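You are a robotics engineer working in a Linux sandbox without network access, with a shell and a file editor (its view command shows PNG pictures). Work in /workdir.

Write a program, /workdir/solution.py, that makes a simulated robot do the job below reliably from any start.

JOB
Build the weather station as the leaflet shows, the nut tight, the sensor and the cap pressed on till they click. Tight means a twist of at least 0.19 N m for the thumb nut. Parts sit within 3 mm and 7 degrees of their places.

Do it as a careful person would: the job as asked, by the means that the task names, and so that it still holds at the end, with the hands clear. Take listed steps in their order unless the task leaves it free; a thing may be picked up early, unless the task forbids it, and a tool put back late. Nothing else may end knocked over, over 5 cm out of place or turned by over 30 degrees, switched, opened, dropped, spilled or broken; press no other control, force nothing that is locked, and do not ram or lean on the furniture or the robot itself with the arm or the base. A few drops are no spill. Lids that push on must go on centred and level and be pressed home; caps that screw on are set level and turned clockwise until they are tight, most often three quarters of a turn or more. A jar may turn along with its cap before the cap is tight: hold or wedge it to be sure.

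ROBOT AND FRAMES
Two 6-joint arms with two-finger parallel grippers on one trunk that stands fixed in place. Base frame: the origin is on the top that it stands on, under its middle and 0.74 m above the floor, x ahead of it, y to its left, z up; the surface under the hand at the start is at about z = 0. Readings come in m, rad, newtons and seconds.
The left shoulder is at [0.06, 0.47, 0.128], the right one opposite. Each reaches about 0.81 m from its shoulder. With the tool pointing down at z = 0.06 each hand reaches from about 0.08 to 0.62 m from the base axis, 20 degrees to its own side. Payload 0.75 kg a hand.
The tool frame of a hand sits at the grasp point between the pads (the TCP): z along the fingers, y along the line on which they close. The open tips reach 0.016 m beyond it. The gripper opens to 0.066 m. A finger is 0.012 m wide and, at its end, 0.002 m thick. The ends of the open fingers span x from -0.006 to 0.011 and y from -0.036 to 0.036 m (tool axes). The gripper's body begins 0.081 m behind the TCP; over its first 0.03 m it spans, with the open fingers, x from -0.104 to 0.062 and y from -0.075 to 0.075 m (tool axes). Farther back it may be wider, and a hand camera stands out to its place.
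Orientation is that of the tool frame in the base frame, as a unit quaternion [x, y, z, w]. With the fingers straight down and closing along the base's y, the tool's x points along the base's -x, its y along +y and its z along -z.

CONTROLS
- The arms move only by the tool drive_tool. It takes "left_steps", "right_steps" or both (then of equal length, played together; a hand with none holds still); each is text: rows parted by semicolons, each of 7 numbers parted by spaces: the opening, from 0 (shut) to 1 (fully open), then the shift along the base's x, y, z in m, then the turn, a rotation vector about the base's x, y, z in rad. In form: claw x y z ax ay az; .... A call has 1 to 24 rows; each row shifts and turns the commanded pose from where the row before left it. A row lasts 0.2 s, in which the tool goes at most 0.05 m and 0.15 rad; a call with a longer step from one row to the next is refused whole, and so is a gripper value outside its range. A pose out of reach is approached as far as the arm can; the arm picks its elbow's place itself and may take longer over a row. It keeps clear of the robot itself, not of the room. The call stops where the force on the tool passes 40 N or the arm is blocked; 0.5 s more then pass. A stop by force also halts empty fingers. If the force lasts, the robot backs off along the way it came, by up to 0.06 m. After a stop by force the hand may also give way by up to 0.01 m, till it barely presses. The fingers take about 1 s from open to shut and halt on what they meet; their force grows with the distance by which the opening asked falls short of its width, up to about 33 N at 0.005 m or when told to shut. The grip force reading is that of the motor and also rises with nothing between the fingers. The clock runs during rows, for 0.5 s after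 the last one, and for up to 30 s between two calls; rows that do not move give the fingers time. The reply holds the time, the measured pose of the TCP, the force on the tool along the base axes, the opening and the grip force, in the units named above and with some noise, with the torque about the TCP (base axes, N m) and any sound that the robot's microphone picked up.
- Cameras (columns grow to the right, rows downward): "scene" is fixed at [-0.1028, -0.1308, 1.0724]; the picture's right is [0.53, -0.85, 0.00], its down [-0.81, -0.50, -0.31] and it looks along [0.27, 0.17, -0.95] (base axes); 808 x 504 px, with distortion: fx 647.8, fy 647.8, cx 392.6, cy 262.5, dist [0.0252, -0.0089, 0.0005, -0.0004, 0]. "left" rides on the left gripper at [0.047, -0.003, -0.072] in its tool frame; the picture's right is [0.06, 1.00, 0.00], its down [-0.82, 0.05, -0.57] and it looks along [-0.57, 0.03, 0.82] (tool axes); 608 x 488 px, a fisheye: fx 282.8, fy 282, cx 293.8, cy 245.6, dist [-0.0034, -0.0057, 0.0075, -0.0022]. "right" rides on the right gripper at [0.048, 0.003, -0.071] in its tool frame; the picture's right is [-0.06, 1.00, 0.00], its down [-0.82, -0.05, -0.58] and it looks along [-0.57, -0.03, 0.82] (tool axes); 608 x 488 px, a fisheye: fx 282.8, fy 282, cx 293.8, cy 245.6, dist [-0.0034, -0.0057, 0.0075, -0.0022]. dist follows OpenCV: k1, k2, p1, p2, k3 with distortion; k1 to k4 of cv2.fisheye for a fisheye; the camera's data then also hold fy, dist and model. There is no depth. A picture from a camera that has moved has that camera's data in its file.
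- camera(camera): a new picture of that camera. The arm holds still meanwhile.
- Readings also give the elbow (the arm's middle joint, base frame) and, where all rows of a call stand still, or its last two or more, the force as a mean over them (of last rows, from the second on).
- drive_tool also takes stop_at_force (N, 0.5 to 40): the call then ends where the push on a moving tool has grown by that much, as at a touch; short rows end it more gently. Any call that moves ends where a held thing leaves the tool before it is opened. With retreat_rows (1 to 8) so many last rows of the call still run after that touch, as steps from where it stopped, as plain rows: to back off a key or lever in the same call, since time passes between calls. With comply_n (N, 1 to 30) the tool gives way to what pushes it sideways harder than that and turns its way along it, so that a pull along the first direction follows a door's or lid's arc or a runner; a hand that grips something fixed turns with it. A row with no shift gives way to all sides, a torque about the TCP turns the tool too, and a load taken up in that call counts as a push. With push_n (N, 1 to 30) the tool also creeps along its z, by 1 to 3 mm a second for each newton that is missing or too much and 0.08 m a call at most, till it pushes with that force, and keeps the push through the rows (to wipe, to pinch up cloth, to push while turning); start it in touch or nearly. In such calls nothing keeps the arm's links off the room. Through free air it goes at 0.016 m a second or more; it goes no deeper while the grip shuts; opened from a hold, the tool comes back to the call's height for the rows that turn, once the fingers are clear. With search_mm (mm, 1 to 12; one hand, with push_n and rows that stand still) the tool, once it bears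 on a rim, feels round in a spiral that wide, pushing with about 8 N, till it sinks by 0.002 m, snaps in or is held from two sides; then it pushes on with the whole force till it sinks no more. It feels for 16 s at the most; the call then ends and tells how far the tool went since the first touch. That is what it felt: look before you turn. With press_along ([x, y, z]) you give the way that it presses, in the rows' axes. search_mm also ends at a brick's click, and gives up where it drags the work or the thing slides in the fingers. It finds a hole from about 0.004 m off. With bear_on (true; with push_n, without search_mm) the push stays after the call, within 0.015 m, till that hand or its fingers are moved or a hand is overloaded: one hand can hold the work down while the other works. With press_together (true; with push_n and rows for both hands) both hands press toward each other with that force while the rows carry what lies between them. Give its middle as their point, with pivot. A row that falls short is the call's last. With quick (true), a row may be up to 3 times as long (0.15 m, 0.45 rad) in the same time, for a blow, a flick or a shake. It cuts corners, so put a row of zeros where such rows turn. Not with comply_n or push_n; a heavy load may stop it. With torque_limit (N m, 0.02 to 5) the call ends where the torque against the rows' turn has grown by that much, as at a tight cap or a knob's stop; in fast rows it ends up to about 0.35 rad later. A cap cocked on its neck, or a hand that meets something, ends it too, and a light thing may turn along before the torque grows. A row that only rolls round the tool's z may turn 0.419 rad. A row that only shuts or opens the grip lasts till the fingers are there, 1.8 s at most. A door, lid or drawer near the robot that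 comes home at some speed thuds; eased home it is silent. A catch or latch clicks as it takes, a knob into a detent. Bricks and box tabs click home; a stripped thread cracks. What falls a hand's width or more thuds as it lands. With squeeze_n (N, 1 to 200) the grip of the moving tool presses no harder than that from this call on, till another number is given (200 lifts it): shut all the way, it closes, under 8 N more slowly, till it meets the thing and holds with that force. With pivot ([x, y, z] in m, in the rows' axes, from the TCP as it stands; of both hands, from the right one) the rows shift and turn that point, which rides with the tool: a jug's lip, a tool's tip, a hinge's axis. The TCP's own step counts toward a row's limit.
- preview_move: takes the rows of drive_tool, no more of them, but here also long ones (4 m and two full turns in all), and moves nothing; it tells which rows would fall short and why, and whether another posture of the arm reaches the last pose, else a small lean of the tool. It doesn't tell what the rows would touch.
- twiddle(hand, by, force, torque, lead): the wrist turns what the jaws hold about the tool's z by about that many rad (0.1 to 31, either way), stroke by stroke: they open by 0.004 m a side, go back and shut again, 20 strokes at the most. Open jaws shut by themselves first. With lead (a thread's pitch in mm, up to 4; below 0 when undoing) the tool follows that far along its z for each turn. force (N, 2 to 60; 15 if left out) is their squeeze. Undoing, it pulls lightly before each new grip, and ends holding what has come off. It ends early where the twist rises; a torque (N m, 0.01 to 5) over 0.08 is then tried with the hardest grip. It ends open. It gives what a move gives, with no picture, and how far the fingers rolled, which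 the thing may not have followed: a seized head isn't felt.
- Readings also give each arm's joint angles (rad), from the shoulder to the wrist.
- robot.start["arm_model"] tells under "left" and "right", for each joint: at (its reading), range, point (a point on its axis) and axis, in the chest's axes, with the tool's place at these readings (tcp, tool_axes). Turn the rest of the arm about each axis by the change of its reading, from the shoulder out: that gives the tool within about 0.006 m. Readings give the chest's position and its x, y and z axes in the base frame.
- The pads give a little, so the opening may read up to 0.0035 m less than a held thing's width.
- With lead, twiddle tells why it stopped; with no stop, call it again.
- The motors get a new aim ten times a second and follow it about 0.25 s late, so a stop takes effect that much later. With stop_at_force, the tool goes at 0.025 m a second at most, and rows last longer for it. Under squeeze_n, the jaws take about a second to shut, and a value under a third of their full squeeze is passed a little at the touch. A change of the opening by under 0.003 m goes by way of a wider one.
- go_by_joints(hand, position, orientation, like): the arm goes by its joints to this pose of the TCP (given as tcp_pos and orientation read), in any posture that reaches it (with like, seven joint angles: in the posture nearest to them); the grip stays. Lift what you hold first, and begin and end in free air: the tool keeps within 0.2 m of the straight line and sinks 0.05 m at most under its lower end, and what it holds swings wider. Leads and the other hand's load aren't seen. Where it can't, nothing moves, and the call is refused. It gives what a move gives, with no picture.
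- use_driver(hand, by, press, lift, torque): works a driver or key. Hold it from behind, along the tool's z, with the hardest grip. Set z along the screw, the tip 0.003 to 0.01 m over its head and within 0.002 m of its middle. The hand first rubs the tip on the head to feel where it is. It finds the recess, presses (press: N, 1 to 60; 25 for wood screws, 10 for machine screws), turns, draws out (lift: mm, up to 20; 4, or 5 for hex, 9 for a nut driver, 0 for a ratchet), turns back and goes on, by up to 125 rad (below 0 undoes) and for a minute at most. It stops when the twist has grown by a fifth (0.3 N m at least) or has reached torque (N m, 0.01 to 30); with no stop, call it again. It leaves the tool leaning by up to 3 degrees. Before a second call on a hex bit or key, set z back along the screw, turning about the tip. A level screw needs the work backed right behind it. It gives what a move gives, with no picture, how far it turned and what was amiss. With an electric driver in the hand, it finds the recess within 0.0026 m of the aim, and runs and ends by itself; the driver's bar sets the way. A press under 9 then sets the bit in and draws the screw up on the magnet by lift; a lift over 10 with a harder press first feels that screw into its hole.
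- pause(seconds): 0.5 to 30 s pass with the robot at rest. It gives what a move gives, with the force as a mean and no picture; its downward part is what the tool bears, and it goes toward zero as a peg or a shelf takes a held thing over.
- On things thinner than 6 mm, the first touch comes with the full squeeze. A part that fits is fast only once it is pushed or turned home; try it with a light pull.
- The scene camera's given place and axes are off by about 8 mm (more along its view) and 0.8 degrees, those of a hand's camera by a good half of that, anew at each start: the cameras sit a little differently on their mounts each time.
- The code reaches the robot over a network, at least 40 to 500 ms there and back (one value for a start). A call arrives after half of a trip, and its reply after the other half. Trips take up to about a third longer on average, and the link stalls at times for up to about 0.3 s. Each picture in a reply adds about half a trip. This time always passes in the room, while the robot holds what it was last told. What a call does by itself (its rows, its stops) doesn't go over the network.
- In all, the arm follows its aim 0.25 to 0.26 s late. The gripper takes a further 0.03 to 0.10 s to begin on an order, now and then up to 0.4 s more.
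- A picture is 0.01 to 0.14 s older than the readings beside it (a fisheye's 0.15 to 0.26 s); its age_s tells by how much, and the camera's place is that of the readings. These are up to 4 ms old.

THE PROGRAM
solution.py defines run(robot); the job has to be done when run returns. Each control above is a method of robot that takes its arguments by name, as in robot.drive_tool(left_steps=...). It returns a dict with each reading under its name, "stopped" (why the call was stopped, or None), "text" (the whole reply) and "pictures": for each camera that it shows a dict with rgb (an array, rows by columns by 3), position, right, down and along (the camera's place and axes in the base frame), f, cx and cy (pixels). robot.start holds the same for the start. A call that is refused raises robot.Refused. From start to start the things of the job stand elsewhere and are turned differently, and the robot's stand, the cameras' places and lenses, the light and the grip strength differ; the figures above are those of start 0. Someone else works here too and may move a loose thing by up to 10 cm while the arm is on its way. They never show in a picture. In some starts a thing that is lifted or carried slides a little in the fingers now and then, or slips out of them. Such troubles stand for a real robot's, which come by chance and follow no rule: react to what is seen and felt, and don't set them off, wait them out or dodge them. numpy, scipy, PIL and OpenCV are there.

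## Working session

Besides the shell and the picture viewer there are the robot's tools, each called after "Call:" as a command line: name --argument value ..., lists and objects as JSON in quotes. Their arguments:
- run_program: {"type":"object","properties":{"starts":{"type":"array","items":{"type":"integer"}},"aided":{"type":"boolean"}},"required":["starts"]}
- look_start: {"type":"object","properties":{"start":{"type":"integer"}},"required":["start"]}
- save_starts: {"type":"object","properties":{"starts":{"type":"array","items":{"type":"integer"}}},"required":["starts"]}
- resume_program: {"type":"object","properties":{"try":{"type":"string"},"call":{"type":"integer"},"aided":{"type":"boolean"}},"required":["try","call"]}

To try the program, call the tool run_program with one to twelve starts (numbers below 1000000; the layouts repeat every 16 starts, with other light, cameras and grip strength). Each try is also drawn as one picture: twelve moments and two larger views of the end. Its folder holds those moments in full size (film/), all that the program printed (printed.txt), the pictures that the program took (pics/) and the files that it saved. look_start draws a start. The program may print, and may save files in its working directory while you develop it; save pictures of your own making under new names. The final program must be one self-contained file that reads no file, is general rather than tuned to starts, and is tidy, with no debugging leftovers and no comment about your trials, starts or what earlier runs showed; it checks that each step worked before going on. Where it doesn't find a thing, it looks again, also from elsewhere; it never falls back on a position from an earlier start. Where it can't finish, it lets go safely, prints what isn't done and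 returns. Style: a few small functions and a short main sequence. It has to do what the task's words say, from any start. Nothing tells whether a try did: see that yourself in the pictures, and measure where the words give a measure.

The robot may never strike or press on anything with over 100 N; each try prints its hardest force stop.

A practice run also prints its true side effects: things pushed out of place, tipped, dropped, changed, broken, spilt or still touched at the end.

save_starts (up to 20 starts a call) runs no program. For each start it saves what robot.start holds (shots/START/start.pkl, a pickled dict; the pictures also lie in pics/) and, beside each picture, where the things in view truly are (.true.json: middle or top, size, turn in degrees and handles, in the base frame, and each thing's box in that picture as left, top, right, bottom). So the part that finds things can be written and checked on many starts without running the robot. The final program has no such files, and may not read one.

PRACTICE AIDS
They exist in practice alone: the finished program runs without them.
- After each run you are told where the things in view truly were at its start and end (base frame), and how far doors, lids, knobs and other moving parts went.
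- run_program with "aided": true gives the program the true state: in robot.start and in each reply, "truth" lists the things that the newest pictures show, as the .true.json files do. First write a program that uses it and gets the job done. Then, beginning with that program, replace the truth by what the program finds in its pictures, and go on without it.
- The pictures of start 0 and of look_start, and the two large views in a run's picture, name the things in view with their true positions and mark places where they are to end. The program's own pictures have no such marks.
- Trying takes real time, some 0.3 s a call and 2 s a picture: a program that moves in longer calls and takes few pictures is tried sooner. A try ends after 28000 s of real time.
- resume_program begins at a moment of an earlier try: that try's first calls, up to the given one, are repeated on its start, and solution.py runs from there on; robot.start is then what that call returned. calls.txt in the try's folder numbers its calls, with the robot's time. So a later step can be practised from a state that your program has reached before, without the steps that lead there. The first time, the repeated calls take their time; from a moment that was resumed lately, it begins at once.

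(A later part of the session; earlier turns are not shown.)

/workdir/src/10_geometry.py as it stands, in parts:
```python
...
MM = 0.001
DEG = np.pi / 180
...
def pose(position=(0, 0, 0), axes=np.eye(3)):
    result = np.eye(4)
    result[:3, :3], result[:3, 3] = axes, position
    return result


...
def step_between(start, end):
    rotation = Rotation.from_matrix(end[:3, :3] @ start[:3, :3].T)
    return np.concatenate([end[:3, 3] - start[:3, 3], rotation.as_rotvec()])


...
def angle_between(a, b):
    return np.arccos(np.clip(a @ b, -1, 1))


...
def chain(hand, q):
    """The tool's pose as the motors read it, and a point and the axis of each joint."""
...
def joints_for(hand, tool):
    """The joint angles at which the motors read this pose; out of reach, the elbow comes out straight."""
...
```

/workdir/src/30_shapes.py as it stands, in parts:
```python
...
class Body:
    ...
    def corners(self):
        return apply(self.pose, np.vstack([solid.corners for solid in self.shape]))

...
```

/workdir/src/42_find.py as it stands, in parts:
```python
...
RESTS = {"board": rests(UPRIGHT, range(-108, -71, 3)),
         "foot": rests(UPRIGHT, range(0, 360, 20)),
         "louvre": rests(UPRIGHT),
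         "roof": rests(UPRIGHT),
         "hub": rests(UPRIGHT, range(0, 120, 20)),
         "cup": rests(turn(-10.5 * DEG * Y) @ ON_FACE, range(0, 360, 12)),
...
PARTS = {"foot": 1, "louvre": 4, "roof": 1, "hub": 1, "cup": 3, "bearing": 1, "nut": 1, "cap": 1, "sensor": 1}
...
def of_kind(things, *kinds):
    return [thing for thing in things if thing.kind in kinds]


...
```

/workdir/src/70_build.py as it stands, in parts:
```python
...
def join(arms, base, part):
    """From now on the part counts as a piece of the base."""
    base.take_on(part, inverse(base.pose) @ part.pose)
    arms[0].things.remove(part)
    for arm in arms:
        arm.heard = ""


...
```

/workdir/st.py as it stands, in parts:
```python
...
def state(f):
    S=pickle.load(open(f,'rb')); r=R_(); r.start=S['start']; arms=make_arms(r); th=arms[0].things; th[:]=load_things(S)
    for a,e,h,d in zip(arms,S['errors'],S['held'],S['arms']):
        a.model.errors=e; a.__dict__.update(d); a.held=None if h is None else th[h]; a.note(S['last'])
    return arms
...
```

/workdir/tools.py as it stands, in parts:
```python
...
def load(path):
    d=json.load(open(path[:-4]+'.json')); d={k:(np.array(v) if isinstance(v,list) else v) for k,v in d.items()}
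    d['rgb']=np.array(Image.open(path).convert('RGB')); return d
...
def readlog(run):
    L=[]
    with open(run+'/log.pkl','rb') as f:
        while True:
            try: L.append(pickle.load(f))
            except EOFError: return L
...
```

View /workdir/runs/030_start32/film.png

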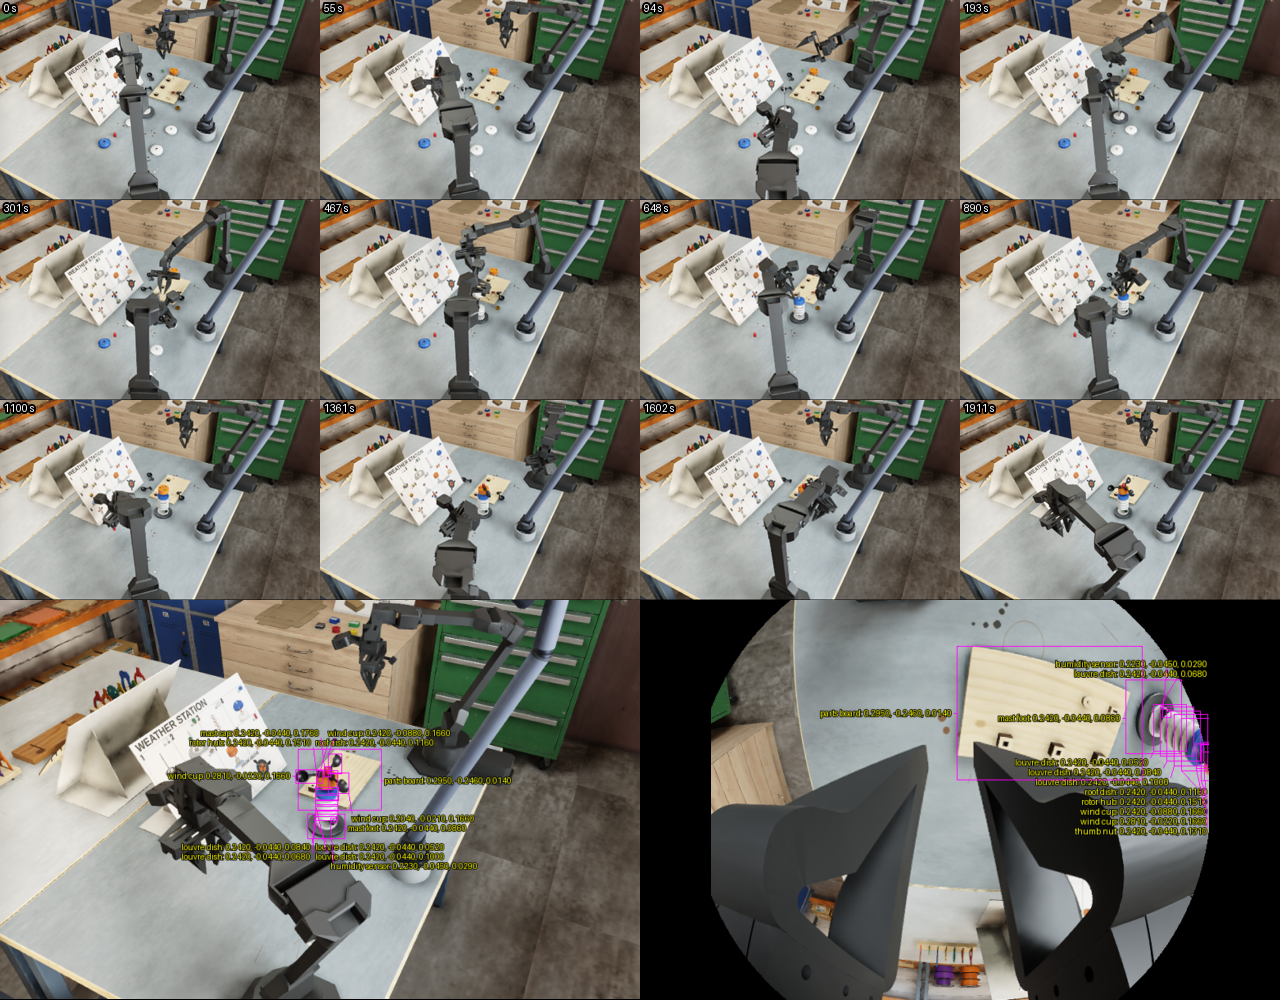

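```bash
cd /workdir && cat > seg.sh <<'E'
#!/bin/bash
# seg.sh run from to [width]
awk -v a=$2 -v b=$3 '$1>=a && $1<=b' /workdir/runs/*$1/dev.txt | grep -vE "^[0-9]+ +(${NO:-settle})" | sed 's/  */ /g; s/\[ /[/g; s/ \]/]/g' | cut -c1-${4:-220}
E
chmod +x seg.sh; grep -h TEXT runs/030_*/dev.txt | sed 's/^[0-9]* //; s/[0-9.]\+/N/g' | cut -c1-170 | sort | uniq -c | sort -rn | head -20; ./seg.sh 030_start32 667 700; ./seg.sh 030_start32 808 824; ./seg.sh 030_start33 794 830
```

```text
     10 TEXT drive_tool {} heard: snap
      2 TEXT drive_tool {} heard: pop
      2 TEXT drive_tool {'torque_limit': N} stopped in row N (right hand): the torque grew by the amount asked; the commanded pose is now the measured one
      2 TEXT drive_tool {'torque_limit': N} stopped in row N (left hand): the torque grew by the amount asked; the commanded pose is now the measured one
      1 TEXT drive_tool {} stopped in row N (right hand): the held thing left the tool; the commanded pose is now the measured one
      1 TEXT drive_tool {} stopped in row N (right hand): the force on the tool passed its limit at N N (the readings are from after the stop); the commanded pose is now the meas
667 fit observe rotor 0.89/903 d[0.5 1. 0.3 0.5 0.3 2.1]
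667 fit observe rotor 0.89/903 d[0. 0.1 0. 0.1 0. 2.9]
667 fit sits cup 0.77/370 d[-0.2 0.2 0.2 -2.1 0.8 -2.3] rotor 0.90/904 d[0.1 0.1 -0. 0. 0. 0.2] rel [-8.8 14.9 28.] [1.5 1.6] 117
667 seated cup [0.32 0.16 0.16] 2.22
667 STEP cup 2
668 SAVE 11 t=1218 cpu=148
668 watch 0.39 False
671 watch 0.29 False
674 fit observe rotor 0.83/1218 d[-0.5 -0.9 -0.2 -0.1 -0.1 0.4]
674 fit observe rotor 0.84/1212 d[0. -0. -0. 0. -0.1 0.1]
674 plan cup right 0.36 74.35 [0.3 0.3 1.92 0.25 0.72 2.32] [1.42 0.86 0.92 -0.21 1.16 -2.39]
677 fit take cup 0.92/376 d[-0.2 0. -0.1 2.2 0.6 -0.2]
679 fit take cup 0.86/859 d[0.2 0.1 -0.8 0.4 -1.4 -0.2]
690 gap 31.30 32.14
691 TEXT drive_tool {} stopped in row 5 (right hand): the held thing left the tool; the commanded pose is now the measured one
691 TROUBLE stopped in row 5 (right hand): the held thing left the tool; the commanded pose is now the measured one ['succeeds', 'mount_cup', 'put_on', 'bring', 'choose', 'lay_out', 'carry', 'slide', 'follow']
692 SAVE t691 t=1278 cpu=161
808 fit observe rotor 0.76/1186 d[-1.2 0.3 -0.4 -0.5 0.6 -0.8]
808 fit observe rotor 0.74/1173 d[0. -0.2 -0.1 -0.7 -0.2 -0.4]
808 fit sits cup 0.78/428 d[0. -0.7 1. 3. 2.5 -2.1] rotor 0.76/1176 d[0.4 -0.3 0. -0.3 -0.2 -0.4] rel [-8.9 -15.1 28.7] [1.1 -4.1] -122
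808 seated cup [0.55 -0.1 0.89] 4.27
808 STEP cup 3
809 SAVE 12 t=1530 cpu=203
809 watch 0.27 False
811 watch 0.43 False
814 fit observe rotor 0.77/1502 d[-0.4 -0.8 1.4 0.1 0.2 0.1]
814 fit observe rotor 0.78/1502 d[-0. 0.1 0.1 0. 0. -0.]
814 plan cup right 0.30 73.56 [0.38 0.42 1.71 0.3 0.88 1.95] [1.22 0.03 2.34 0.46 0.57 1.9]
817 fit take cup 0.81/369 d[2.9 -1.4 0.2 0.4 -5.1 1.5]
819 fit take cup 0.85/780 d[-0.6 0.1 0.3 -0.5 -2.5 0.1]
822 gap 0.00 32.06
822 TROUBLE the fingers missed the cup ['succeeds', 'mount_cup', 'put_on', 'bring', 'choose', 'lay_out', 'take']
823 SAVE t822 t=1573 cpu=218
794 fit observe rotor 0.87/886 d[1.5 1.4 0.1 -0.1 -0.1 -0.9]
794 fit observe rotor 0.84/895 d[-0. 0. 0. 0.2 0.3 -5.7]
794 fit sits cup 0.73/524 d[-0.2 -0.5 1.8 2.1 -0.7 -0.1] rotor 0.85/940 d[-0.1 -0.6 -0.1 -0.8 0.1 0.1] rel [-8.3 -14.9 29.6] [1.9 -2.4] -120
794 seated cup [0.07 0.25 1.81] 3.03
794 STEP cup 2
795 SAVE 11 t=1468 cpu=170
795 watch 0.27 False
799 watch 0.29 False
802 fit observe rotor 0.93/1297 d[-1.9 0.8 0.6 -0.1 0.1 0.2]
802 fit observe rotor 0.94/1298 d[0. 0. 0. -0. 0. 0.]
802 handy rotor 0.00 inf 0.00 [260.2 21.45 139.95] 3.96 4.09
802 plan rotor left 4.09 0.00 [-1.15 0.48 1.1 -0. 1.54 -0.59] [-1.14 0.49 1.09 -0.02 1.55 0.6]
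805 fit take rotor 0.94/745 d[0.2 -0.5 -0.2 -0.5 -0.1 0.]
807 fit take rotor 0.92/1699 d[-0.3 0.6 0.4 0.1 0.3 -0.2]
818 gap 50.80 52.00
823 watch 0.50 False
824 watch 0.25 False
827 fit observe rotor 0.12/1019 d[0.6 0.6 -1.1 -0.1 0. 0.6]
827 fit observe rotor 0.18/939 d[-0.4 1.4 -0.7 0.1 0. 0.1]
827 fit observe rotor 0.20/1044 d[-0. 4.9 4.4 -1.2 -0.7 -0.5]
827 fit observe rotor 0.25/963 d[0. 0. -0. -0.4 -0. -0.5]
827 TROUBLE the rotor is not where it should be ['succeeds', 'mount_cup', 'put_on', 'bring', 'choose', 'make_handy', 'look_over', 'observe']
828 SAVE t827 t=1568 cpu=201
```

```bash
cd /workdir && cat fs.py; grep -n "40 N\|force" runs/030_start32/dev.txt | cut -c1-200 | head
```

```text
"""contact sheet of fit overlays: fs.py run:n,n-m ..."""
from tools import *
import sys
ims=[]
for a in sys.argv[1:]:
    r,ns=a.split(':'); d=sorted(glob.glob(f'runs/*{r}'))[-1]; R=[[int(v) for v in n.split('-')] for n in ns.split(',')]
    for f in sorted(glob.glob(d+'/fits/*.jpg')):
        if any(x[0]<=int(f[-8:-4])<=x[-1] for x in R):
            im=np.array(Image.open(f)); ims+=[im[:,k:k+300] for k in range(0,im.shape[1],300)]
sheet(ims,min(4,len(ims)),'v/a.png')
283:500 TEXT drive_tool {} stopped in row 7 (right hand): the force on the tool passed its limit at 40 N (the readings are from after the stop); the commanded pose is now the measured one
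```

```bash
cd /workdir && grep -n "heard" runs/030_*/dev.txt | cut -c1-120;  NO=xx ./seg.sh 030_start32 484 531 200; python fs.py 030_start33:802,807,827 030_start32:679,819
```

```text
runs/030_start32/dev.txt:34:115 TEXT drive_tool {} heard: snap
runs/030_start32/dev.txt:37:118 TEXT drive_tool {} heard: pop
runs/030_start32/dev.txt:48:132 TEXT drive_tool {} heard: snap
runs/030_start32/dev.txt:363:621 TEXT drive_tool {} heard: snap
runs/030_start33/dev.txt:34:116 TEXT drive_tool {} heard: snap
runs/030_start33/dev.txt:37:119 TEXT drive_tool {} heard: pop
runs/030_start33/dev.txt:50:134 TEXT drive_tool {} heard: snap
runs/030_start33/dev.txt:378:749 TEXT drive_tool {} heard: snap
runs/030_start35/dev.txt:31:111 TEXT drive_tool {} heard: snap
runs/030_start35/dev.txt:362:624 TEXT drive_tool {} heard: snap
runs/030_start37/dev.txt:36:127 TEXT drive_tool {} heard: snap
runs/030_start37/dev.txt:362:786 TEXT drive_tool {} heard: snap
487 fit observe nut 0.96/363 d[1.5 -1.5 -0.1 0. 0.1 -0.] foot 0.79/1885 d[1.4 -1.3 -0.1 0.1 0. -0.] rel [0.2 0.2 124.5] [-0.4 -0.3] -2
487 settle [2.49 -1.71 -7.6] [0.51 0.75 0.]
488 settle [0.11 -0.6 0.76] [0.08 0.03 -0.01]
491 roll 903.00 [-0.53 0.76 129.21] [0.36 -0.43] -1.73 24.80 [-1.5 -3.2 22.9] 0.19
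497 fit observe nut 0.97/363 d[0.4 -1.3 0.1 -0.2 -0.2 -0.] foot 0.77/1898 d[-0.1 -1.3 0. -0. 0.2 0.7] rel [0.3 0.2 124.5] [-0.8 -0.1] -3
497 settle [0.14 -1.54 -5.7] [0.87 0.8 -0.]
498 settle [0.26 0.4 1.32] [-0.03 -0.02 0.05]
500 TEXT drive_tool {} stopped in row 7 (right hand): the force on the tool passed its limit at 40 N (the readings are from after the stop); the commanded pose is now the measured one
501 roll 918.40 [-1.02 -0.86 129.35] [-0.2 -0.26] -1.72 24.50 [-2. -5.9 -0.5] 0.04
507 fit observe nut 0.95/339 d[1.1 -3.9 -0.1 0.1 0.1 -0.] foot 0.80/1857 d[1.7 -4. -0. -0. -0.3 0.3] rel [0.4 0.3 124.5] [-0.3 -0.3] -3
507 settle [-0.1 -3.07 -17.64] [0.64 -0.07 -0.]
508 settle [-0.13 -0.98 -1.95] [0.6 0.26 -0.46]
509 settle [-0.26 0.48 -1.87] [0.91 0.4 -0.46]
510 settle [-0.33 0.27 -1.96] [0.86 0.25 -0.2]
511 settle [-0.65 -0.59 -2.15] [0.56 0.36 -0.2]
512 settle [-0.34 -0.28 -0.36] [0.66 0.41 -0.21]
515 TEXT drive_tool {'torque_limit': 0.3} stopped in row 3 (right hand): the torque grew by the amount asked; the commanded pose is now the measured one
515 roll 938.00 [-1.08 0.03 129.42] [-0.12 -1.] -2.62 24.50 [0.9 2.9 1.2] -0.03
521 fit observe nut 0.97/373 d[1.9 0.3 0.2 -0.1 0.1 -0.] foot 0.79/1906 d[1.8 0.3 0.2 -0.1 0.2 0.4] rel [0.1 0.2 124.5] [-0.4 -0.2] -4
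521 settle [2.52 2.33 -3.46] [1.47 -0.34 -0.01]
522 settle [1.51 0.19 1.7] [1.11 0.24 -0.35]
523 settle [2.14 -0.88 3.44] [0.17 -0.19 -0.47]
524 settle [0.3 -0.4 -0.16] [0.5 0.21 0.06]
527 roll 954.00 [-2.76 -0.22 129.04] [-0.19 -0.88] -2.51 24.50 [1.9 2.8 30.8] 0.51
531 STEP the bearing
```

View /workdir/v/a.png

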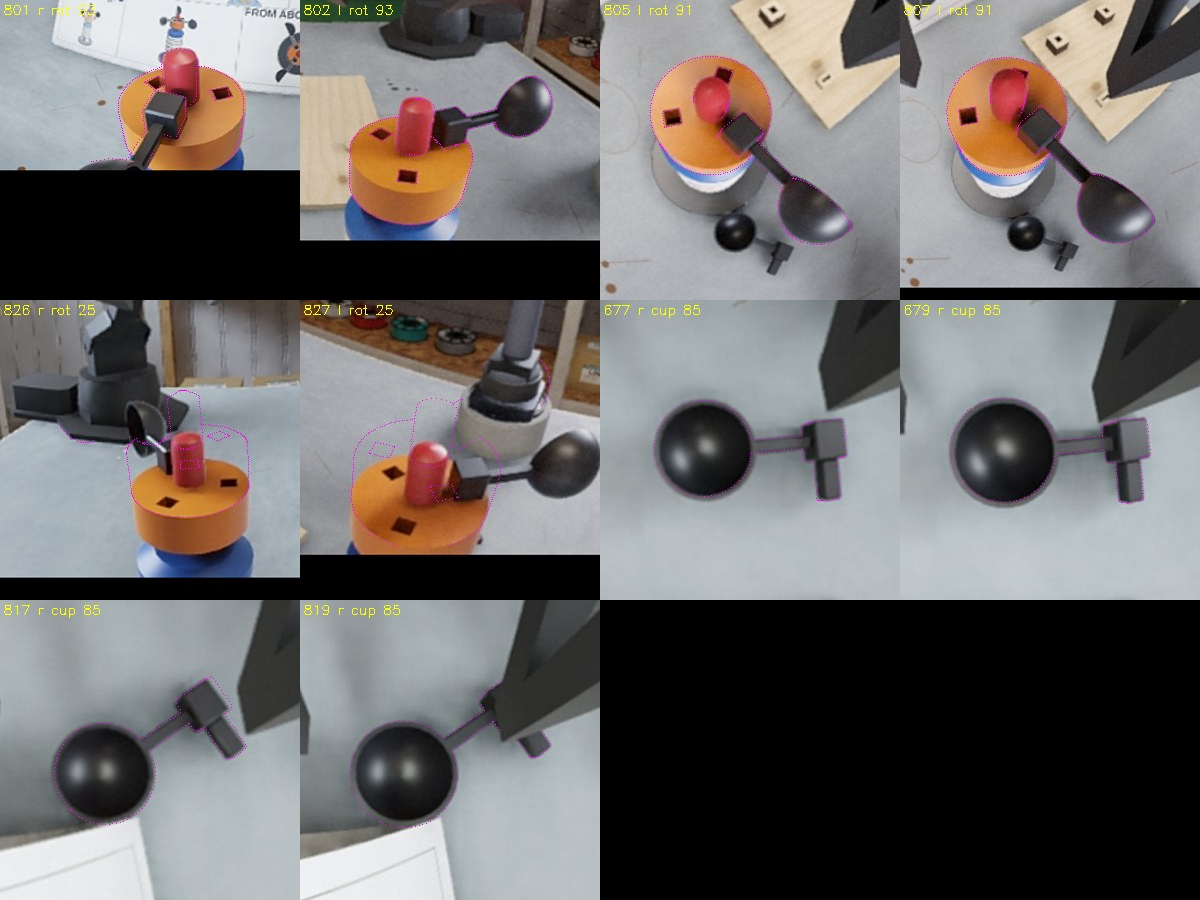

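```bash
cd /workdir && cat tools.py | head -60; NO=xx ./seg.sh 030_start33 805 823; NO=xx ./seg.sh 030_start32 679 691;  NO=xx ./seg.sh 030_start32 819 822; NO=xx ./seg.sh 030_start32 108 137
```

```text
import json, numpy as np, cv2
from PIL import Image
np.set_printoptions(precision=4,suppress=True,linewidth=200)
def load(path):
    d=json.load(open(path[:-4]+'.json')); d={k:(np.array(v) if isinstance(v,list) else v) for k,v in d.items()}
    d['rgb']=np.array(Image.open(path).convert('RGB')); return d
def proj(c,P):
    P=np.asarray(P,float); q=(P-c['position'])@np.stack([c['right'],c['down'],c['along']],1)
    k=c['dist']
    if c['model']=='fisheye':
        r=np.hypot(q[...,0],q[...,1]); t=np.arctan2(r,q[...,2]); s=t*(1+k[0]*t**2+k[1]*t**4+k[2]*t**6+k[3]*t**8)/np.maximum(r,1e-12)
        x,y=q[...,0]*s,q[...,1]*s
    else:
        a,b=q[...,0]/q[...,2],q[...,1]/q[...,2]; r2=a*a+b*b; s=1+k[0]*r2+k[1]*r2**2+k[4]*r2**3
        x=a*s+2*k[2]*a*b+k[3]*(r2+2*a*a); y=b*s+k[2]*(r2+2*b*b)+2*k[3]*a*b
    return np.stack([c['f']*x+c['cx'],c['fy']*y+c['cy']],-1)
def plane(c,o,u,v,w,h,res):
    a,b=np.meshgrid((np.arange(w)-w/2)*res,(np.arange(h)-h/2)*res)
    P=np.array(o)+a[...,None]*np.array(u)+b[...,None]*np.array(v)
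    m=proj(c,P).astype(np.float32); return cv2.remap(c['rgb'],m[...,0],m[...,1],cv2.INTER_CUBIC)
def sheet(ims,cols,path):
    h=max(i.shape[0] for i in ims); w=max(i.shape[1] for i in ims); rows=-(-len(ims)//cols)
    W=np.zeros((rows*h,cols*w,3),np.uint8)
    for n,i in enumerate(ims): W[n//cols*h:n//cols*h+i.shape[0],n%cols*w:n%cols*w+i.shape[1]]=i if i.ndim==3 else i[...,None]
    Image.fromarray(W).save(path)
import pickle, glob
from scipy.spatial.transform import Rotation as Rot
def readlog(run):
    L=[]
    with open(run+'/log.pkl','rb') as f:
        while True:
            try: L.append(pickle.load(f))
            except EOFError: return L
def shots(run):
    L=readlog(run); fs=[f for f in sorted(glob.glob(run+'/pics/*.png'),key=lambda f:int(f.split('/')[-1].split('_')[0])) if not f.split('/')[-1].startswith('000_')]
    C=[l for l in L if l[1]=='camera']; fs=fs[len(fs)-len(C):]
    def last(n):
        while 'left_tcp_pos' not in L[n][3]: n-=1
        return L[n][3]
    return [(l[2]['camera'],f,last(l[0]),l[0]) for l,f in zip(C,fs)]
def plot(x,groups,path='v/a.png',w=1100,h=200):
    ims=[]
    for Y in groups:
        Y=np.asarray(Y,float).reshape(len(x),-1); im=np.full((h,w,3),255,np.uint8); lo,hi=np.nanmin(Y),np.nanmax(Y)+1e-9; fy=lambda y:(h-6-(y-lo)/(hi-lo)*(h-12)); X=(np.array(x)-min(x))/(max(x)-min(x))*(w-50)+45
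        cv2.line(im,(0,int(fy(0))),(w,int(fy(0))),(200,200,200)); cv2.line(im,(0,0),(w,0),(0,0,0))
        for y,c in zip(Y.T,[(220,0,0),(0,150,0),(0,0,230),(0,0,0),(200,0,200),(0,180,180)]):
            P=np.int32(np.c_[X,fy(y)]); cv2.polylines(im,[P],False,c,1,cv2.LINE_AA)
            for p in P: cv2.circle(im,tuple(p.tolist()),2,c,-1)
        cv2.putText(im,'%.2f'%hi,(2,14),0,.4,(0,0,0)); cv2.putText(im,'%.2f'%lo,(2,h-4),0,.4,(0,0,0)); ims.append(im)
    sheet(ims,1,path)
805 fit take rotor 0.94/745 d[0.2 -0.5 -0.2 -0.5 -0.1 0.]
807 fit take rotor 0.92/1699 d[-0.3 0.6 0.4 0.1 0.3 -0.2]
809 settle [-1.4 1.55 -7.09] [0.39 0.18 0.22]
810 settle [-0.65 1.96 -6.59] [0.44 -0.08 0.22]
811 settle [-1.19 1.58 -6.69] [0.4 0.18 -0.25]
812 settle [-0.34 1.98 -6.77] [0.55 -0.11 0.12]
813 settle [-0.87 1.58 -6.18] [0.47 0.03 0.12]
814 settle [-0.68 1.37 -4.2] [0.36 0.07 0.12]
815 settle [-0.77 1.59 -4.48] [0.47 0.03 0.12]
816 settle [-0.98 1.92 -4.67] [0.61 0.11 0.13]
818 gap 50.80 52.00
823 watch 0.50 False
679 fit take cup 0.86/859 d[0.2 0.1 -0.8 0.4 -1.4 -0.2]
681 settle [0.63 -0.97 -3.7] [-0.12 0.11 -0.25]
682 settle [-0.85 -1.35 -4.19] [-0.03 0.4 -0.05]
683 settle [-1.89 -2.24 -4.29] [0.01 0.54 0.08]
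684 settle [-1.99 -1.64 -3.85] [0.36 0.32 0.24]
685 settle [-2.39 -1.48 -3.69] [0.41 1.01 0.17]
686 settle [-2.57 -1.51 -3.5] [-0.2 0.71 -0.08]
687 settle [-2.48 -1.38 -3.52] [-0.14 0.96 0.48]
688 settle [-2.48 -1.31 -3.4] [0.17 0.86 0.49]
690 gap 31.30 32.14
691 TEXT drive_tool {} stopped in row 5 (right hand): the held thing left the tool; the commanded pose is now the measured one
691 TROUBLE stopped in row 5 (right hand): the held thing left the tool; the commanded pose is now the measured one ['succeeds', 'mount_cup', 'put_on', 'bring', 'choose', 'lay_out', 'carry', 'slide', 'follow']
819 fit take cup 0.85/780 d[-0.6 0.1 0.3 -0.5 -2.5 0.1]
821 settle [0.78 0.22 -0.79] [-0.01 -0.08 -0.12]
822 gap 0.00 32.06
822 TROUBLE the fingers missed the cup ['succeeds', 'mount_cup', 'put_on', 'bring', 'choose', 'lay_out', 'take']
108 settle [-0.85 -0.42 0.6] [0.46 0.15 0.21]
109 settle [-0.91 -0.79 0.19] [0.28 0.35 -0.04]
110 settle [0.06 0.56 1.33] [0.82 -0.05 -0.03]
111 settle [-0.73 -0.19 0.41] [0.5 0.38 -0.04]
112 settle [-0.57 -0.13 0.4] [0.4 0.25 -0.01]
113 settle [-0.47 -0.13 0.29] [0.4 0.25 -0.01]
114 dip 0.50 [-0.22 -0.2 3.32] [2. 2.3 0.1]
115 TEXT drive_tool {} heard: snap
115 dip -2.00 [-0.25 -0.82 0.07] [-3. -1.5 -0.8]
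117 fit observe sensor 0.53/209 d[0.2 -0.3 -0. -0. -0.1 -1.8] foot 0.70/2606 d[-0.5 -0.5 -0.1 -0. -0.1 -0.6] rel [0.3 -18.9 19.3] [-0.1 -0.2] 179
118 TEXT drive_tool {} heard: pop
122 fit observe foot 0.75/2318 d[0. -0.1 0.1 -0.1 0.1 0.3]
122 fit sits sensor 0.80/219 d[-0. -0. 0.9 -0. 0.1 -0.6] foot 0.75/2317 d[-0. 0. -0. -0. 0. -0.] rel [-0. -18.9 20.4] [0.1 0.] 179
122 seated sensor [0.04 0.04 0.88] 0.08
123 SAVE slot t=250 cpu=36
124 watch 1.20 False
128 fit observe sensor 0.75/279 d[-0.1 0.3 -0.1 -0. 0. 0.3] foot 0.81/2474 d[-0. 0.1 -0.1 0.1 -0.1 -0.4] rel [0.1 -18.7 20.3] [0.2 0.] -180
128 settle [1.84 1.67 -4.52] [0.19 0.05 -0.25]
129 settle [-0.09 -1.03 -0.38] [-0.27 0.35 -0.02]
130 settle [0.07 -0.92 -0.28] [-0.19 0.04 0.29]
131 settle [-0.03 0.43 0.78] [0.24 0.09 0.11]
132 TEXT drive_tool {} heard: snap
132 touch [-1.15 -2.23 20.43] [0.6 0.6 1.4]
133 press 16 [-1.09 -2.18 19.74] [-1. -0.9 27.5] snappopsnap
137 fit observe sensor 0.74/232 d[-0. -0.1 -1.3 -0. 0. -0.2] foot 0.80/2343 d[-0. 0. 0. -0. 0. 0.1] rel [0. -18.8 19.] [0.2 0.] 180
137 STEP louvre 1
```

```bash
cd /workdir && cat > q1.py <<'E'
from st import *
for f in ['030_start32/state_0','030_start32/state_12','030_start32/state_t822','030_start32/state_t691','030_start33/state_0','030_start35/state_0','030_start37/state_0']:
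    arms=state(f'runs/{f}.pkl'); print(f)
    print('  ',' | '.join('%s low %.1f tilt %.0f'%(b.kind[:3],b.corners()[:,2].min()/MM,min(angle_between(b.pose[2,:3],r[2]) for r in RESTS[b.kind])/DEG) for b in of_kind(arms[0].things,*PARTS)))
L=readlog('runs/030_start33')
for l in L[806:824]:
    if 'left_tcp_pos' in l[3]: print(l[0],l[3]['left_tcp_pos'],l[3]['left_wrist_force'],l[3]['left_finger_gap'],l[3]['left_joint angles'])
E
python q1.py; ls runs/030_start33 runs/030_start33/film; ls runs/030_start33/pics | wc -l
```

```text
030_start32/state_0
   foo low 0.9 tilt 1 | lou low 0.2 tilt 2 | lou low -1.6 tilt 1 | lou low 0.2 tilt 1 | lou low -0.1 tilt 2 | roo low -3.2 tilt 2 | hub low -2.1 tilt 1 | cup low 0.4 tilt 13 | cup low -3.0 tilt 6 | cup low -2.6 tilt 1 | bea low 15.8 tilt 3 | nut low -0.0 tilt 2 | cap low -2.6 tilt 1 | sen low -3.1 tilt 2
030_start32/state_12
   foo low 1.1 tilt 1 | cup low -1.8 tilt 5
030_start32/state_t822
   foo low 1.1 tilt 1 | cup low -0.1 tilt 7
030_start32/state_t691
   foo low 0.2 tilt 1 | cup low 0.4 tilt 13 | cup low 1.5 tilt 3
030_start33/state_0
   foo low 2.1 tilt 0 | lou low -0.4 tilt 2 | lou low -0.2 tilt 1 | lou low -0.2 tilt 0 | lou low -1.7 tilt 1 | roo low -1.1 tilt 1 | hub low -0.2 tilt 15 | cup low -1.7 tilt 1 | cup low 0.8 tilt 2 | cup low -0.7 tilt 9 | bea low 16.1 tilt 4 | nut low -0.4 tilt 1 | cap low -0.5 tilt 2 | sen low -0.1 tilt 4
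030_start35/state_0
   foo low 2.6 tilt 0 | lou low -0.1 tilt 1 | lou low -0.5 tilt 1 | lou low 0.6 tilt 0 | lou low 0.6 tilt 1 | roo low -0.2 tilt 1 | hub low 10.6 tilt 0 | cup low -0.4 tilt 0 | cup low 0.6 tilt 1 | cup low 0.3 tilt 1 | bea low 16.0 tilt 4 | nut low -0.4 tilt 2 | cap low -0.5 tilt 1 | sen low -0.3 tilt 2
030_start37/state_0
   foo low 2.2 tilt 0 | lou low -1.1 tilt 1 | lou low -0.4 tilt 0 | lou low -1.4 tilt 1 | lou low -1.5 tilt 1 | roo low -2.2 tilt 3 | hub low -0.6 tilt 1 | cup low 0.3 tilt 1 | cup low -1.8 tilt 2 | cup low -1.1 tilt 1 | bea low 15.5 tilt 1 | nut low -0.8 tilt 1 | cap low -1.2 tilt 3 | sen low -1.0 tilt 2
806 [0.264, 0.0164, 0.205] [6.2, -13.4, 5.1] 0.0657 [1.141, 0.48, 0.0, 0.963, 0.017, 1.656, 0.583]
808 [0.2644, 0.0175, 0.1907] [-0.4, 0.2, -2.1] 0.0657 [1.141, 0.48, 0.0, 1.012, 0.014, 1.62, 0.578]
809 [0.2657, 0.0171, 0.1707] [2.5, -6.2, 1.2] 0.0657 [1.141, 0.48, 0.0, 1.079, 0.009, 1.552, 0.579]
810 [0.265, 0.0167, 0.1702] [-1.2, 2.5, -4.3] 0.0657 [1.141, 0.48, 0.0, 1.08, 0.014, 1.55, 0.579]
811 [0.2655, 0.0171, 0.1703] [4.6, -9.4, 3.1] 0.0657 [1.141, 0.48, 0.0, 1.08, 0.01, 1.552, 0.586]
812 [0.2647, 0.0167, 0.1704] [1.7, -4.1, 0.3] 0.0657 [1.141, 0.478, 0.0, 1.08, 0.014, 1.55, 0.581]
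813 [0.2652, 0.0171, 0.1698] [2.1, -3.4, -0.1] 0.0657 [1.141, 0.478, 0.0, 1.084, 0.01, 1.548, 0.581]
814 [0.265, 0.0173, 0.1678] [-2.9, 6.6, -5.9] 0.0657 [1.141, 0.478, 0.0, 1.091, 0.01, 1.543, 0.581]
815 [0.2651, 0.0171, 0.1681] [-3.0, 6.9, -6.1] 0.0657 [1.141, 0.478, 0.0, 1.091, 0.01, 1.541, 0.581]
816 [0.2653, 0.0168, 0.1683] [0.3, -1.8, -3.5] 0.0657 [1.141, 0.478, 0.0, 1.091, 0.01, 1.539, 0.581]
817 [0.2653, 0.0169, 0.1683] [-0.2, -2.0, -2.8] 0.0657 [1.141, 0.476, 0.0, 1.091, 0.01, 1.539, 0.581]
818 [0.2656, 0.017, 0.1686] [0.1, -1.7, -0.4] 0.0508 [1.141, 0.476, 0.0, 1.091, 0.01, 1.541, 0.581]
819 [0.2656, 0.0155, 0.1705] [-6.7, 15.6, -9.7] 0.0508 [1.136, 0.506, 0.0, 1.035, 0.023, 1.593, -0.592]
820 [0.265, 0.0165, 0.1714] [-7.7, 17.1, -14.1] 0.0508 [1.136, 0.506, 0.0, 1.031, 0.023, 1.602, -0.593]
821 [0.266, 0.015, 0.1839] [1.2, -0.5, -2.9] 0.0508 [1.138, 0.506, 0.0, 0.99, 0.017, 1.632, -0.592]
822 [0.2659, 0.0149, 0.1855] [-5.8, 13.2, -7.1] 0.0647 [1.14, 0.506, 0.0, 0.984, 0.014, 1.637, -0.592]
823 [0.2661, 0.0125, 0.2423] [6.2, -15.1, 8.2] 0.0647 [1.147, 0.576, 0.0, 0.672, 0.003, 1.874, -0.586]
runs/030_start33:
calls.txt
dev.txt
film
film.png
fits
fits.pkl
log.pkl
pics
printed.txt
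solution.py
state_0.pkl
state_1.pkl
state_10.pkl
state_11.pkl
state_2.pkl
state_3.pkl
state_4.pkl
state_5.pkl
state_6.pkl
state_7.pkl
state_8.pkl
state_9.pkl
state_handy0.pkl
state_slot.pkl
state_t1032.pkl
state_t1102.pkl
state_t1168.pkl
state_t336.pkl
state_t827.pkl
state_t896.pkl
state_t966.pkl
state_thread.pkl

runs/030_start33/film:
00_0s.png
01_55s.png
02_109s.png
03_221s.png
04_352s.png
05_548s.png
06_848s.png
07_1048s.png
08_1292s.png
09_1590s.png
10_1981s.png
11_2340s.png
810
```

```bash
cd /workdir && cat > q2.py <<'E'
from st import *
import sys
run,hand,a,b=sys.argv[1],sys.argv[2],int(sys.argv[3]),int(sys.argv[4])
L=readlog(glob.glob('runs/*'+run)[0]); o=L[0][0]
for l in L[a-o:b+1-o]:
    if 'left_tcp_pos' in l[3]:
        st=l[2].get(hand+'_steps'); R=np.array([[float(v) for v in r.split()] for r in st.split(';')]) if st else np.zeros((1,7))
        q=joints_for(hand,pose(l[3][hand+'_tcp_pos'],Rotation.from_quat(l[3][hand+'_orientation']).as_matrix())); _,P,A=chain(hand,q); F=np.array(l[3][hand+'_wrist_force'])
        tq=np.cross(A,P[3]-P)@F+A@l[3][hand+'_ft_torque']
        print(l[0],l[3]['time_s'],len(R),(R[:,1:].sum(0)*1e3).round(1),(np.array(l[3][hand+'_tcp_pos'])*1e3).round(1),F,tq.round(2),l[3][hand+'_finger_gap'])
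E
python q2.py 030_start33 left 795 823; python - <<'E'
from tools import *
L=readlog('runs/030_start33'); print(L[812][3]['text'])
E
```

```text
795 1467.5 1 [0. 0. 0. 0. 0. 0.] [269.   29.8 249.7] [ 0.4 -0.9 -0.8] [-0.14  0.6   0.23  0.04 -0.    0.01] 0.0267
796 1472.5 21 [   7.7  345.3  -14.3 1013.5  182.5 1980.8] [275.1 373.5 243.1] [ 0.5 -0.3 -1.8] [-0.05  0.22  0.17 -0.11 -0.38  0.05] 0.0267
797 1478.0 1 [0. 0. 0. 0. 0. 0.] [275.  373.7 243.3] [ 1.1 -0.3 -0.9] [ 0.01  0.32  0.04 -0.08 -0.25  0.03] 0.0267
798 1483.4 1 [0. 0. 0. 0. 0. 0.] [274.9 373.9 243.4] [ 1.5 -0.1 -0.4] [ 0.08  0.37 -0.03 -0.08 -0.17  0.04] 0.0267
799 1484.3 1 [0. 0. 0. 0. 0. 0.] [274.9 373.9 243.4] [ 0.4  0.  -0.6] [ 0.02  0.09  0.02 -0.09 -0.16  0.02] 0.0267
800 1488.8 19 [   12.9  -325.8    17.4  -926.2  -484.6 -1444.1] [288.2  49.3 253.5] [-0.9  0.7 -1. ] [-0.13  0.15  0.4   0.11  0.08  0.05] 0.0267
803 1503.1 1 [0. 0. 0. 0. 0. 0.] [288.7  48.9 254.6] [ 0.   0.7 -1. ] [0.18 0.26 0.33 0.08 0.   0.03] 0.0267
804 1507.1 17 [ -25.6  -31.7   -8.1 1013.7  177.6  941.9] [263.9  15.  243. ] [  6.9 -15.9   9.2] [-0.2   1.23 -0.74 -0.04  0.32  0.02] 0.0657
806 1509.7 8 [  0.6   0.2 -37.9 -15.1 -13.4   5.8] [264.   16.4 205. ] [  6.2 -13.4   5.1] [-0.04  1.93 -0.62 -0.06  0.34  0.06] 0.0657
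808 1512.3 6 [  0.9   0.4 -13.1   6.1  -0.2  -0.7] [264.4  17.5 190.7] [-0.4  0.2 -2.1] [-0.12  1.06  0.74 -0.01  0.12 -0.02] 0.0657
809 1514.3 7 [  0.8  -0.2 -21.1   1.3  -2.4   1.1] [265.7  17.1 170.7] [ 2.5 -6.2  1.2] [-0.17  1.03 -0.33 -0.03  0.    0.02] 0.0657
810 1515.7 4 [ 0.  -0.  -0.9  0.7  3.3  1.6] [265.   16.7 170.2] [-1.2  2.5 -4.3] [-0.05  1.07  0.91  0.14 -0.37  0.04] 0.0657
811 1517.0 4 [0.2 0.  0.  1.2 0.1 1.8] [265.5  17.1 170.3] [ 4.6 -9.4  3.1] [ 0.11  1.37 -0.54 -0.02  0.36  0.02] 0.0657
812 1518.4 4 [-0.3 -0.1 -0.  -1.5 -0.9 -2.4] [264.7  16.7 170.4] [ 1.7 -4.1  0.3] [-0.11  1.11  0.11 -0.05  0.19  0.03] 0.0657
813 1519.8 4 [ 0.3  0.2  0.  -0.  -0.5  1.1] [265.2  17.1 169.8] [ 2.1 -3.4 -0.1] [ 0.25  1.16  0.19 -0.04  0.15 -0.01] 0.0657
814 1521.2 4 [-0.   0.  -0.  -0.6  0.1  0.8] [265.   17.3 167.8] [-2.9  6.6 -5.9] [ 0.07  0.79  1.38 -0.05 -0.38 -0.02] 0.0657
815 1522.5 4 [-0.1 -0.   0.   0.6 -1.3  0.6] [265.1  17.1 168.1] [-3.   6.9 -6.1] [ 0.07  0.87  1.51 -0.03 -0.32  0.  ] 0.0657
816 1523.9 4 [ 0.   0.   0.  -0.8  0.9  1. ] [265.3  16.8 168.3] [ 0.3 -1.8 -3.5] [-0.24  1.76  0.68  0.03 -0.37  0.02] 0.0657
817 1525.3 4 [-0.   0.   0.  -0.9 -0.3  0.9] [265.3  16.9 168.3] [-0.2 -2.  -2.8] [-0.46  1.45  0.5  -0.   -0.34 -0.04] 0.0657
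818 1527.0 2 [0. 0. 0. 0. 0. 0.] [265.6  17.  168.6] [ 0.1 -1.7 -0.4] [-0.28  0.37 -0.09 -0.07 -0.21 -0.02] 0.0508
819 1532.4 24 [    0.     -3.7     0.5    24.9   -44.6 -1179.1] [265.6  15.5 170.5] [-6.7 15.6 -9.7] [ 0.29  0.37  2.42 -0.07 -0.34 -0.03] 0.0508
820 1533.1 1 [-0.3  1.3  4.3 -7.6 -5.   2. ] [265.   16.5 171.4] [ -7.7  17.1 -14.1] [ 0.11  2.04  3.63 -0.07 -0.42  0.01] 0.0508
821 1534.7 5 [ 0.   0.2  8.3  7.1 -2.2  3. ] [266.   15.  183.9] [ 1.2 -0.5 -2.9] [ 0.4   1.99  1.19 -0.11  0.3   0.03] 0.0508
822 1535.9 2 [0. 0. 0. 0. 0. 0.] [265.9  14.9 185.5] [-5.8 13.2 -7.1] [ 0.07 -0.51  1.45 -0.11 -0.33  0.04] 0.0647
823 1538.5 10 [ -0.   -0.6  57.2  -2.4 -14.9  -4. ] [266.1  12.5 242.3] [  6.2 -15.1   8.2] [-0.27  1.42 -0.41  0.04  0.38 -0.01] 0.0647
time_s: 1518.4
left_tcp_pos: [0.2647, 0.0167, 0.1704]
left_orientation: [0.276, 0.961, -0.017, 0.005]
left_wrist_force: [1.7, -4.1, 0.3]
left_ft_torque: [0.15, 0.12, -0.03]
left_finger_gap: 0.0657
left_grasp_force: 0.1
left_joint angles: [1.141, 0.478, 0.0, 1.08, 0.014, 1.55, 0.581]
left_elbow: [0.1401, 0.2961, 0.3672]
right_tcp_pos: [0.2787, -0.3749, 0.2407]
right_orientation: [-0.079, 0.996, 0.024, 0.018]
right_wrist_force: [-0.8, -0.7, -1.2]
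right_ft_torque: [-0.02, -0.09, 0.0]
right_finger_gap: 0.0179
right_grasp_force: 0.1
right_joint angles: [0.38, -0.431, 0.0, 1.953, 0.037, 1.571, 0.222]
right_elbow: [-0.0062, -0.4961, 0.4251]
left joints allow a turn about the tool's z of: [3.491, -2.443]
chest position: [-0.0002, -0.0, 0.128]
chest axes: [[1.0, 0.0, 0.0], [0.0, 1.0, 0.0], [0.0, 0.0, 1.0]]
```

```bash
cd /workdir && cat > q3.py <<'E'
from st import *
import sys
for run in sys.argv[1:]:
  fs=sorted(glob.glob(f'runs/*{run}/state_*.pkl'),key=lambda f:pickle.load(open(f,'rb'))['n'])
  for f in fs:
    arms=state(f); print(f.split('state_')[1][:-4].ljust(7),*['%s aim-felt %s'%((a.trim*1e3).round().astype(int),(step_between(a.felt_aim,a.aim)*1e3).round().astype(int)) for a in arms])
E
python q3.py 030_start33 030_start35
```

```text
0       [-2 -4 -3 -1  2  1] aim-felt [ 0 -2  3 -3 -5 -3] [ 4 -9  0  0  5 -1] aim-felt [-1  0  3  1 -4  6]
handy0  [ 0 -3 -3 -2  0  0] aim-felt [ 0  1  2 -6  1 -1] [ -3  -5  -2 -10  -2   4] aim-felt [ 2 -1  2  2  0  3]
slot    [-5 -3  0  5  3 -7] aim-felt [-2 -1  0 -1 -3 -2] [-2 -4 -2  1  8 -5] aim-felt [-1  0  1  0 -1 17]
1       [-3 -3  2  3  3 -3] aim-felt [-2  0 -1  4 -4 -4] [-2 -4 -2  1  8 -5] aim-felt [ 0 -1  1  1 -1 11]
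2       [  0   3 -12  -4  12  -6] aim-felt [ 0  1 -1  9 10  2] [ -1   0  -7  11   6 -13] aim-felt [-1  2  1  6 -1  9]
3       [ 0 -1 -4 -6 11 -5] aim-felt [-1  1 -3  8 19  3] [ -1   0  -7  11   6 -13] aim-felt [-1  2  1  3 -2  9]
4       [  3  -8   3 -11   5   8] aim-felt [ 0  1  1  0  8 -1] [  2   7 -10   8   4   1] aim-felt [-1  2  0  1  3  2]
5       [ 3 -2 -6 -5  9  2] aim-felt [ 0  0  1  0  9 -7] [ 3 -5  1 -4 -3 -1] aim-felt [-2  1 -1 -6 -6  7]
t336    [  2 -11   2  -7   1   2] aim-felt [ 0  2  1  1  6 -1] [ -2  -2   0 -13  -3  10] aim-felt [0 1 1 0 2 5]
6       [  1   5 -18  -1  18   2] aim-felt [ 1  2  6  2  0 -3] [ -2   0  -9   5   2 -10] aim-felt [-1  2  3 -4 -4  6]
thread  [  5 -11   3 -10   7   6] aim-felt [-2  3  4 -9  8 -4] [ -2   3 -11   0   8   5] aim-felt [ 1  1  2 -4  3 11]
7       [  8  11   2 -10   3  12] aim-felt [ 0  1 -6  8 16 -8] [-5  2 -8 -7 -4  2] aim-felt [ 0  0  0  0  0 -1]
8       [  3  -2  18  -5 -11  18] aim-felt [  2   2  -7 -10  -9  13] [ 2  2 -2 -2  2  0] aim-felt [-1  1 -3 -5  1  4]
9       [  3  -2  18  -5 -11  18] aim-felt [ 1  2 -7 -8 -9  9] [  1   5 -11  -1   6  -2] aim-felt [ 0  1 -2 -8 -3  2]
10      [ -5  -8  18  18 -18  -9] aim-felt [  1   2  -9  11 -17  -2] [ 1  1 -3  1  2 -2] aim-felt [-2  0 -1 -1  4  5]
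11      [  2  -8  18  -7 -18  18] aim-felt [ 0  0 -9 -9  0  1] [ 0  1 -3  0  2  5] aim-felt [0 0 0 3 1 4]
t827    [  1 -16  18   4 -18  18] aim-felt [  1   0  -7 -13   3   5] [ 3 -1  0 -1 -5  1] aim-felt [ 1  1 -1 -1 -5 -3]
t896    [  2  -7  18  -1 -18  12] aim-felt [  1   1  -8 -16  -6   3] [ 3 -3  5 -6  1  8] aim-felt [-3 -1 -3 -1 -4  1]
t966    [  0  -9  18   0 -18  11] aim-felt [  1   3  -8 -11  -8   5] [ 2 -2  4 -5 -2  6] aim-felt [-1  0 -2  2 -2  2]
t1032   [  1 -12  18   1 -18   9] aim-felt [  0   3  -8 -13  -6   6] [ 1 -2  2 -5  0  5] aim-felt [ 1 -1 -1 -1 -6 -1]
t1102   [  0  -3  18  -2 -14  12] aim-felt [  0   1  -7 -10  -6   8] [ 1 -2  6 -5 -3  8] aim-felt [ 0  0 -5 -9 -5 -3]
t1168   [  1  -7  18   3 -18   6] aim-felt [  1   3  -8  -2 -11   7] [ 1  2  2 -7 -4 10] aim-felt [ 1  1 -4 -4  1 -2]
0       [  4 -11  -4  -3   4   7] aim-felt [  1   1   5 -12  -1   2] [-2 -1  4  1 -2  2] aim-felt [ 0 -1 -2 -3  6 -7]
handy0  [  6 -11  -2  18   7 -18] aim-felt [  0   1   6  -4   2 -13] [ 0  1  4 -2 -6 -2] aim-felt [ 0  0 -6 -5  3 -4]
slot    [  1   5 -18  -1  18 -18] aim-felt [ 1  1  4 13  5 -8] [-5 -2  0  0  0 -2] aim-felt [ 1 -2 -2 -2  4 -2]
1       [  1   5 -18  -1  18 -18] aim-felt [ -1   0   3  15   7 -12] [-5 -2  0  0  0 -2] aim-felt [ 2 -2 -3 -3  6 -5]
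2       [ 7 -7 -9 -5 18 -2] aim-felt [ 1  1  5 -2 11 -1] [-2 -1  6  0 -2 -4] aim-felt [ 0 -2 -4 -3  1 -7]
3       [  4   3 -18  -2  18 -13] aim-felt [ 0  1  4 10 11 -7] [-2  2 -4  4  2 -4] aim-felt [ 0  1  1 -2  5 -3]
4       [  2   4 -18  -2  18 -13] aim-felt [ 1  0  4 10 13 -9] [-2  2 -4  4  2 -4] aim-felt [ 1  1  1 -2  4 -5]
5       [  5   9 -18  -2  18 -15] aim-felt [ 2  0  2 17 17 -6] [-2  2 -4  4  2 -4] aim-felt [ 0  1  1 -1  5 -4]
6       [  4   9 -18  -4  18  -8] aim-felt [ 2  0  3 18 14 -7] [ 0 -1 -2  2  0  0] aim-felt [-1  1  0  0  1  1]
thread  [  2  -5 -12  -6   3   8] aim-felt [ 0  0  7 -6 -1 -4] [-1 -4 10  1 -7 -1] aim-felt [ 0 -1 -3 -1  3 -3]
7       [  5 -14  -3   1  -5  10] aim-felt [ 0  0  0 -2  1  1] [ 4 -4 -8  3  6 14] aim-felt [-4  1 -1 -6  7 -8]
8       [ 3 -7 -2  5  0 -7] aim-felt [-1  1  1 -2 10  0] [ 7 -2 -5 -6  6 14] aim-felt [-3  0 -1 -5  2 -7]
9       [ 1 -2 -1 -2 -1  0] aim-felt [-1  0  0 -1  2 -2] [ 6 -4  0 -2  2 14] aim-felt [-2  1  0 -6 -1 -5]
10      [ 0 -2 -1 -2  2 -4] aim-felt [ 0  0  2 -2  6  2] [ 7  0 -9 -2  7 17] aim-felt [-3  0  2 -1  3 -7]
handy10 [ 3  4 -4 -4 -1  0] aim-felt [ 2 -2 -2  2  7  5] [ 4 -2 -1  1  0 10] aim-felt [-4  1 -1 -8  8 -6]
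11      [ 0 -1 -1 -1 -2 -5] aim-felt [ 0  0 -2  7  9  7] [12 -9  2 11 -7 11] aim-felt [-3  1  1 -6 13  0]
handy11 [-2 -1  3  5 -4 -9] aim-felt [ 0 -1 -4  4 -4  6] [ 6 -4  0  1  0 14] aim-felt [-4  0  3 -7  4 -6]
12      [ 0  3 -6  0  2 -8] aim-felt [ 1 -1 -1  7  6  3] [10 -6 -4  8 -5  2] aim-felt [-3  0  0  0  5  7]
handy12 [ 0  3 -8  2  2 -6] aim-felt [ 0 -2  1 -6  1  6] [ 5  1 -1  2 -2  7] aim-felt [  0   2  -1  -3   3 -11]
```

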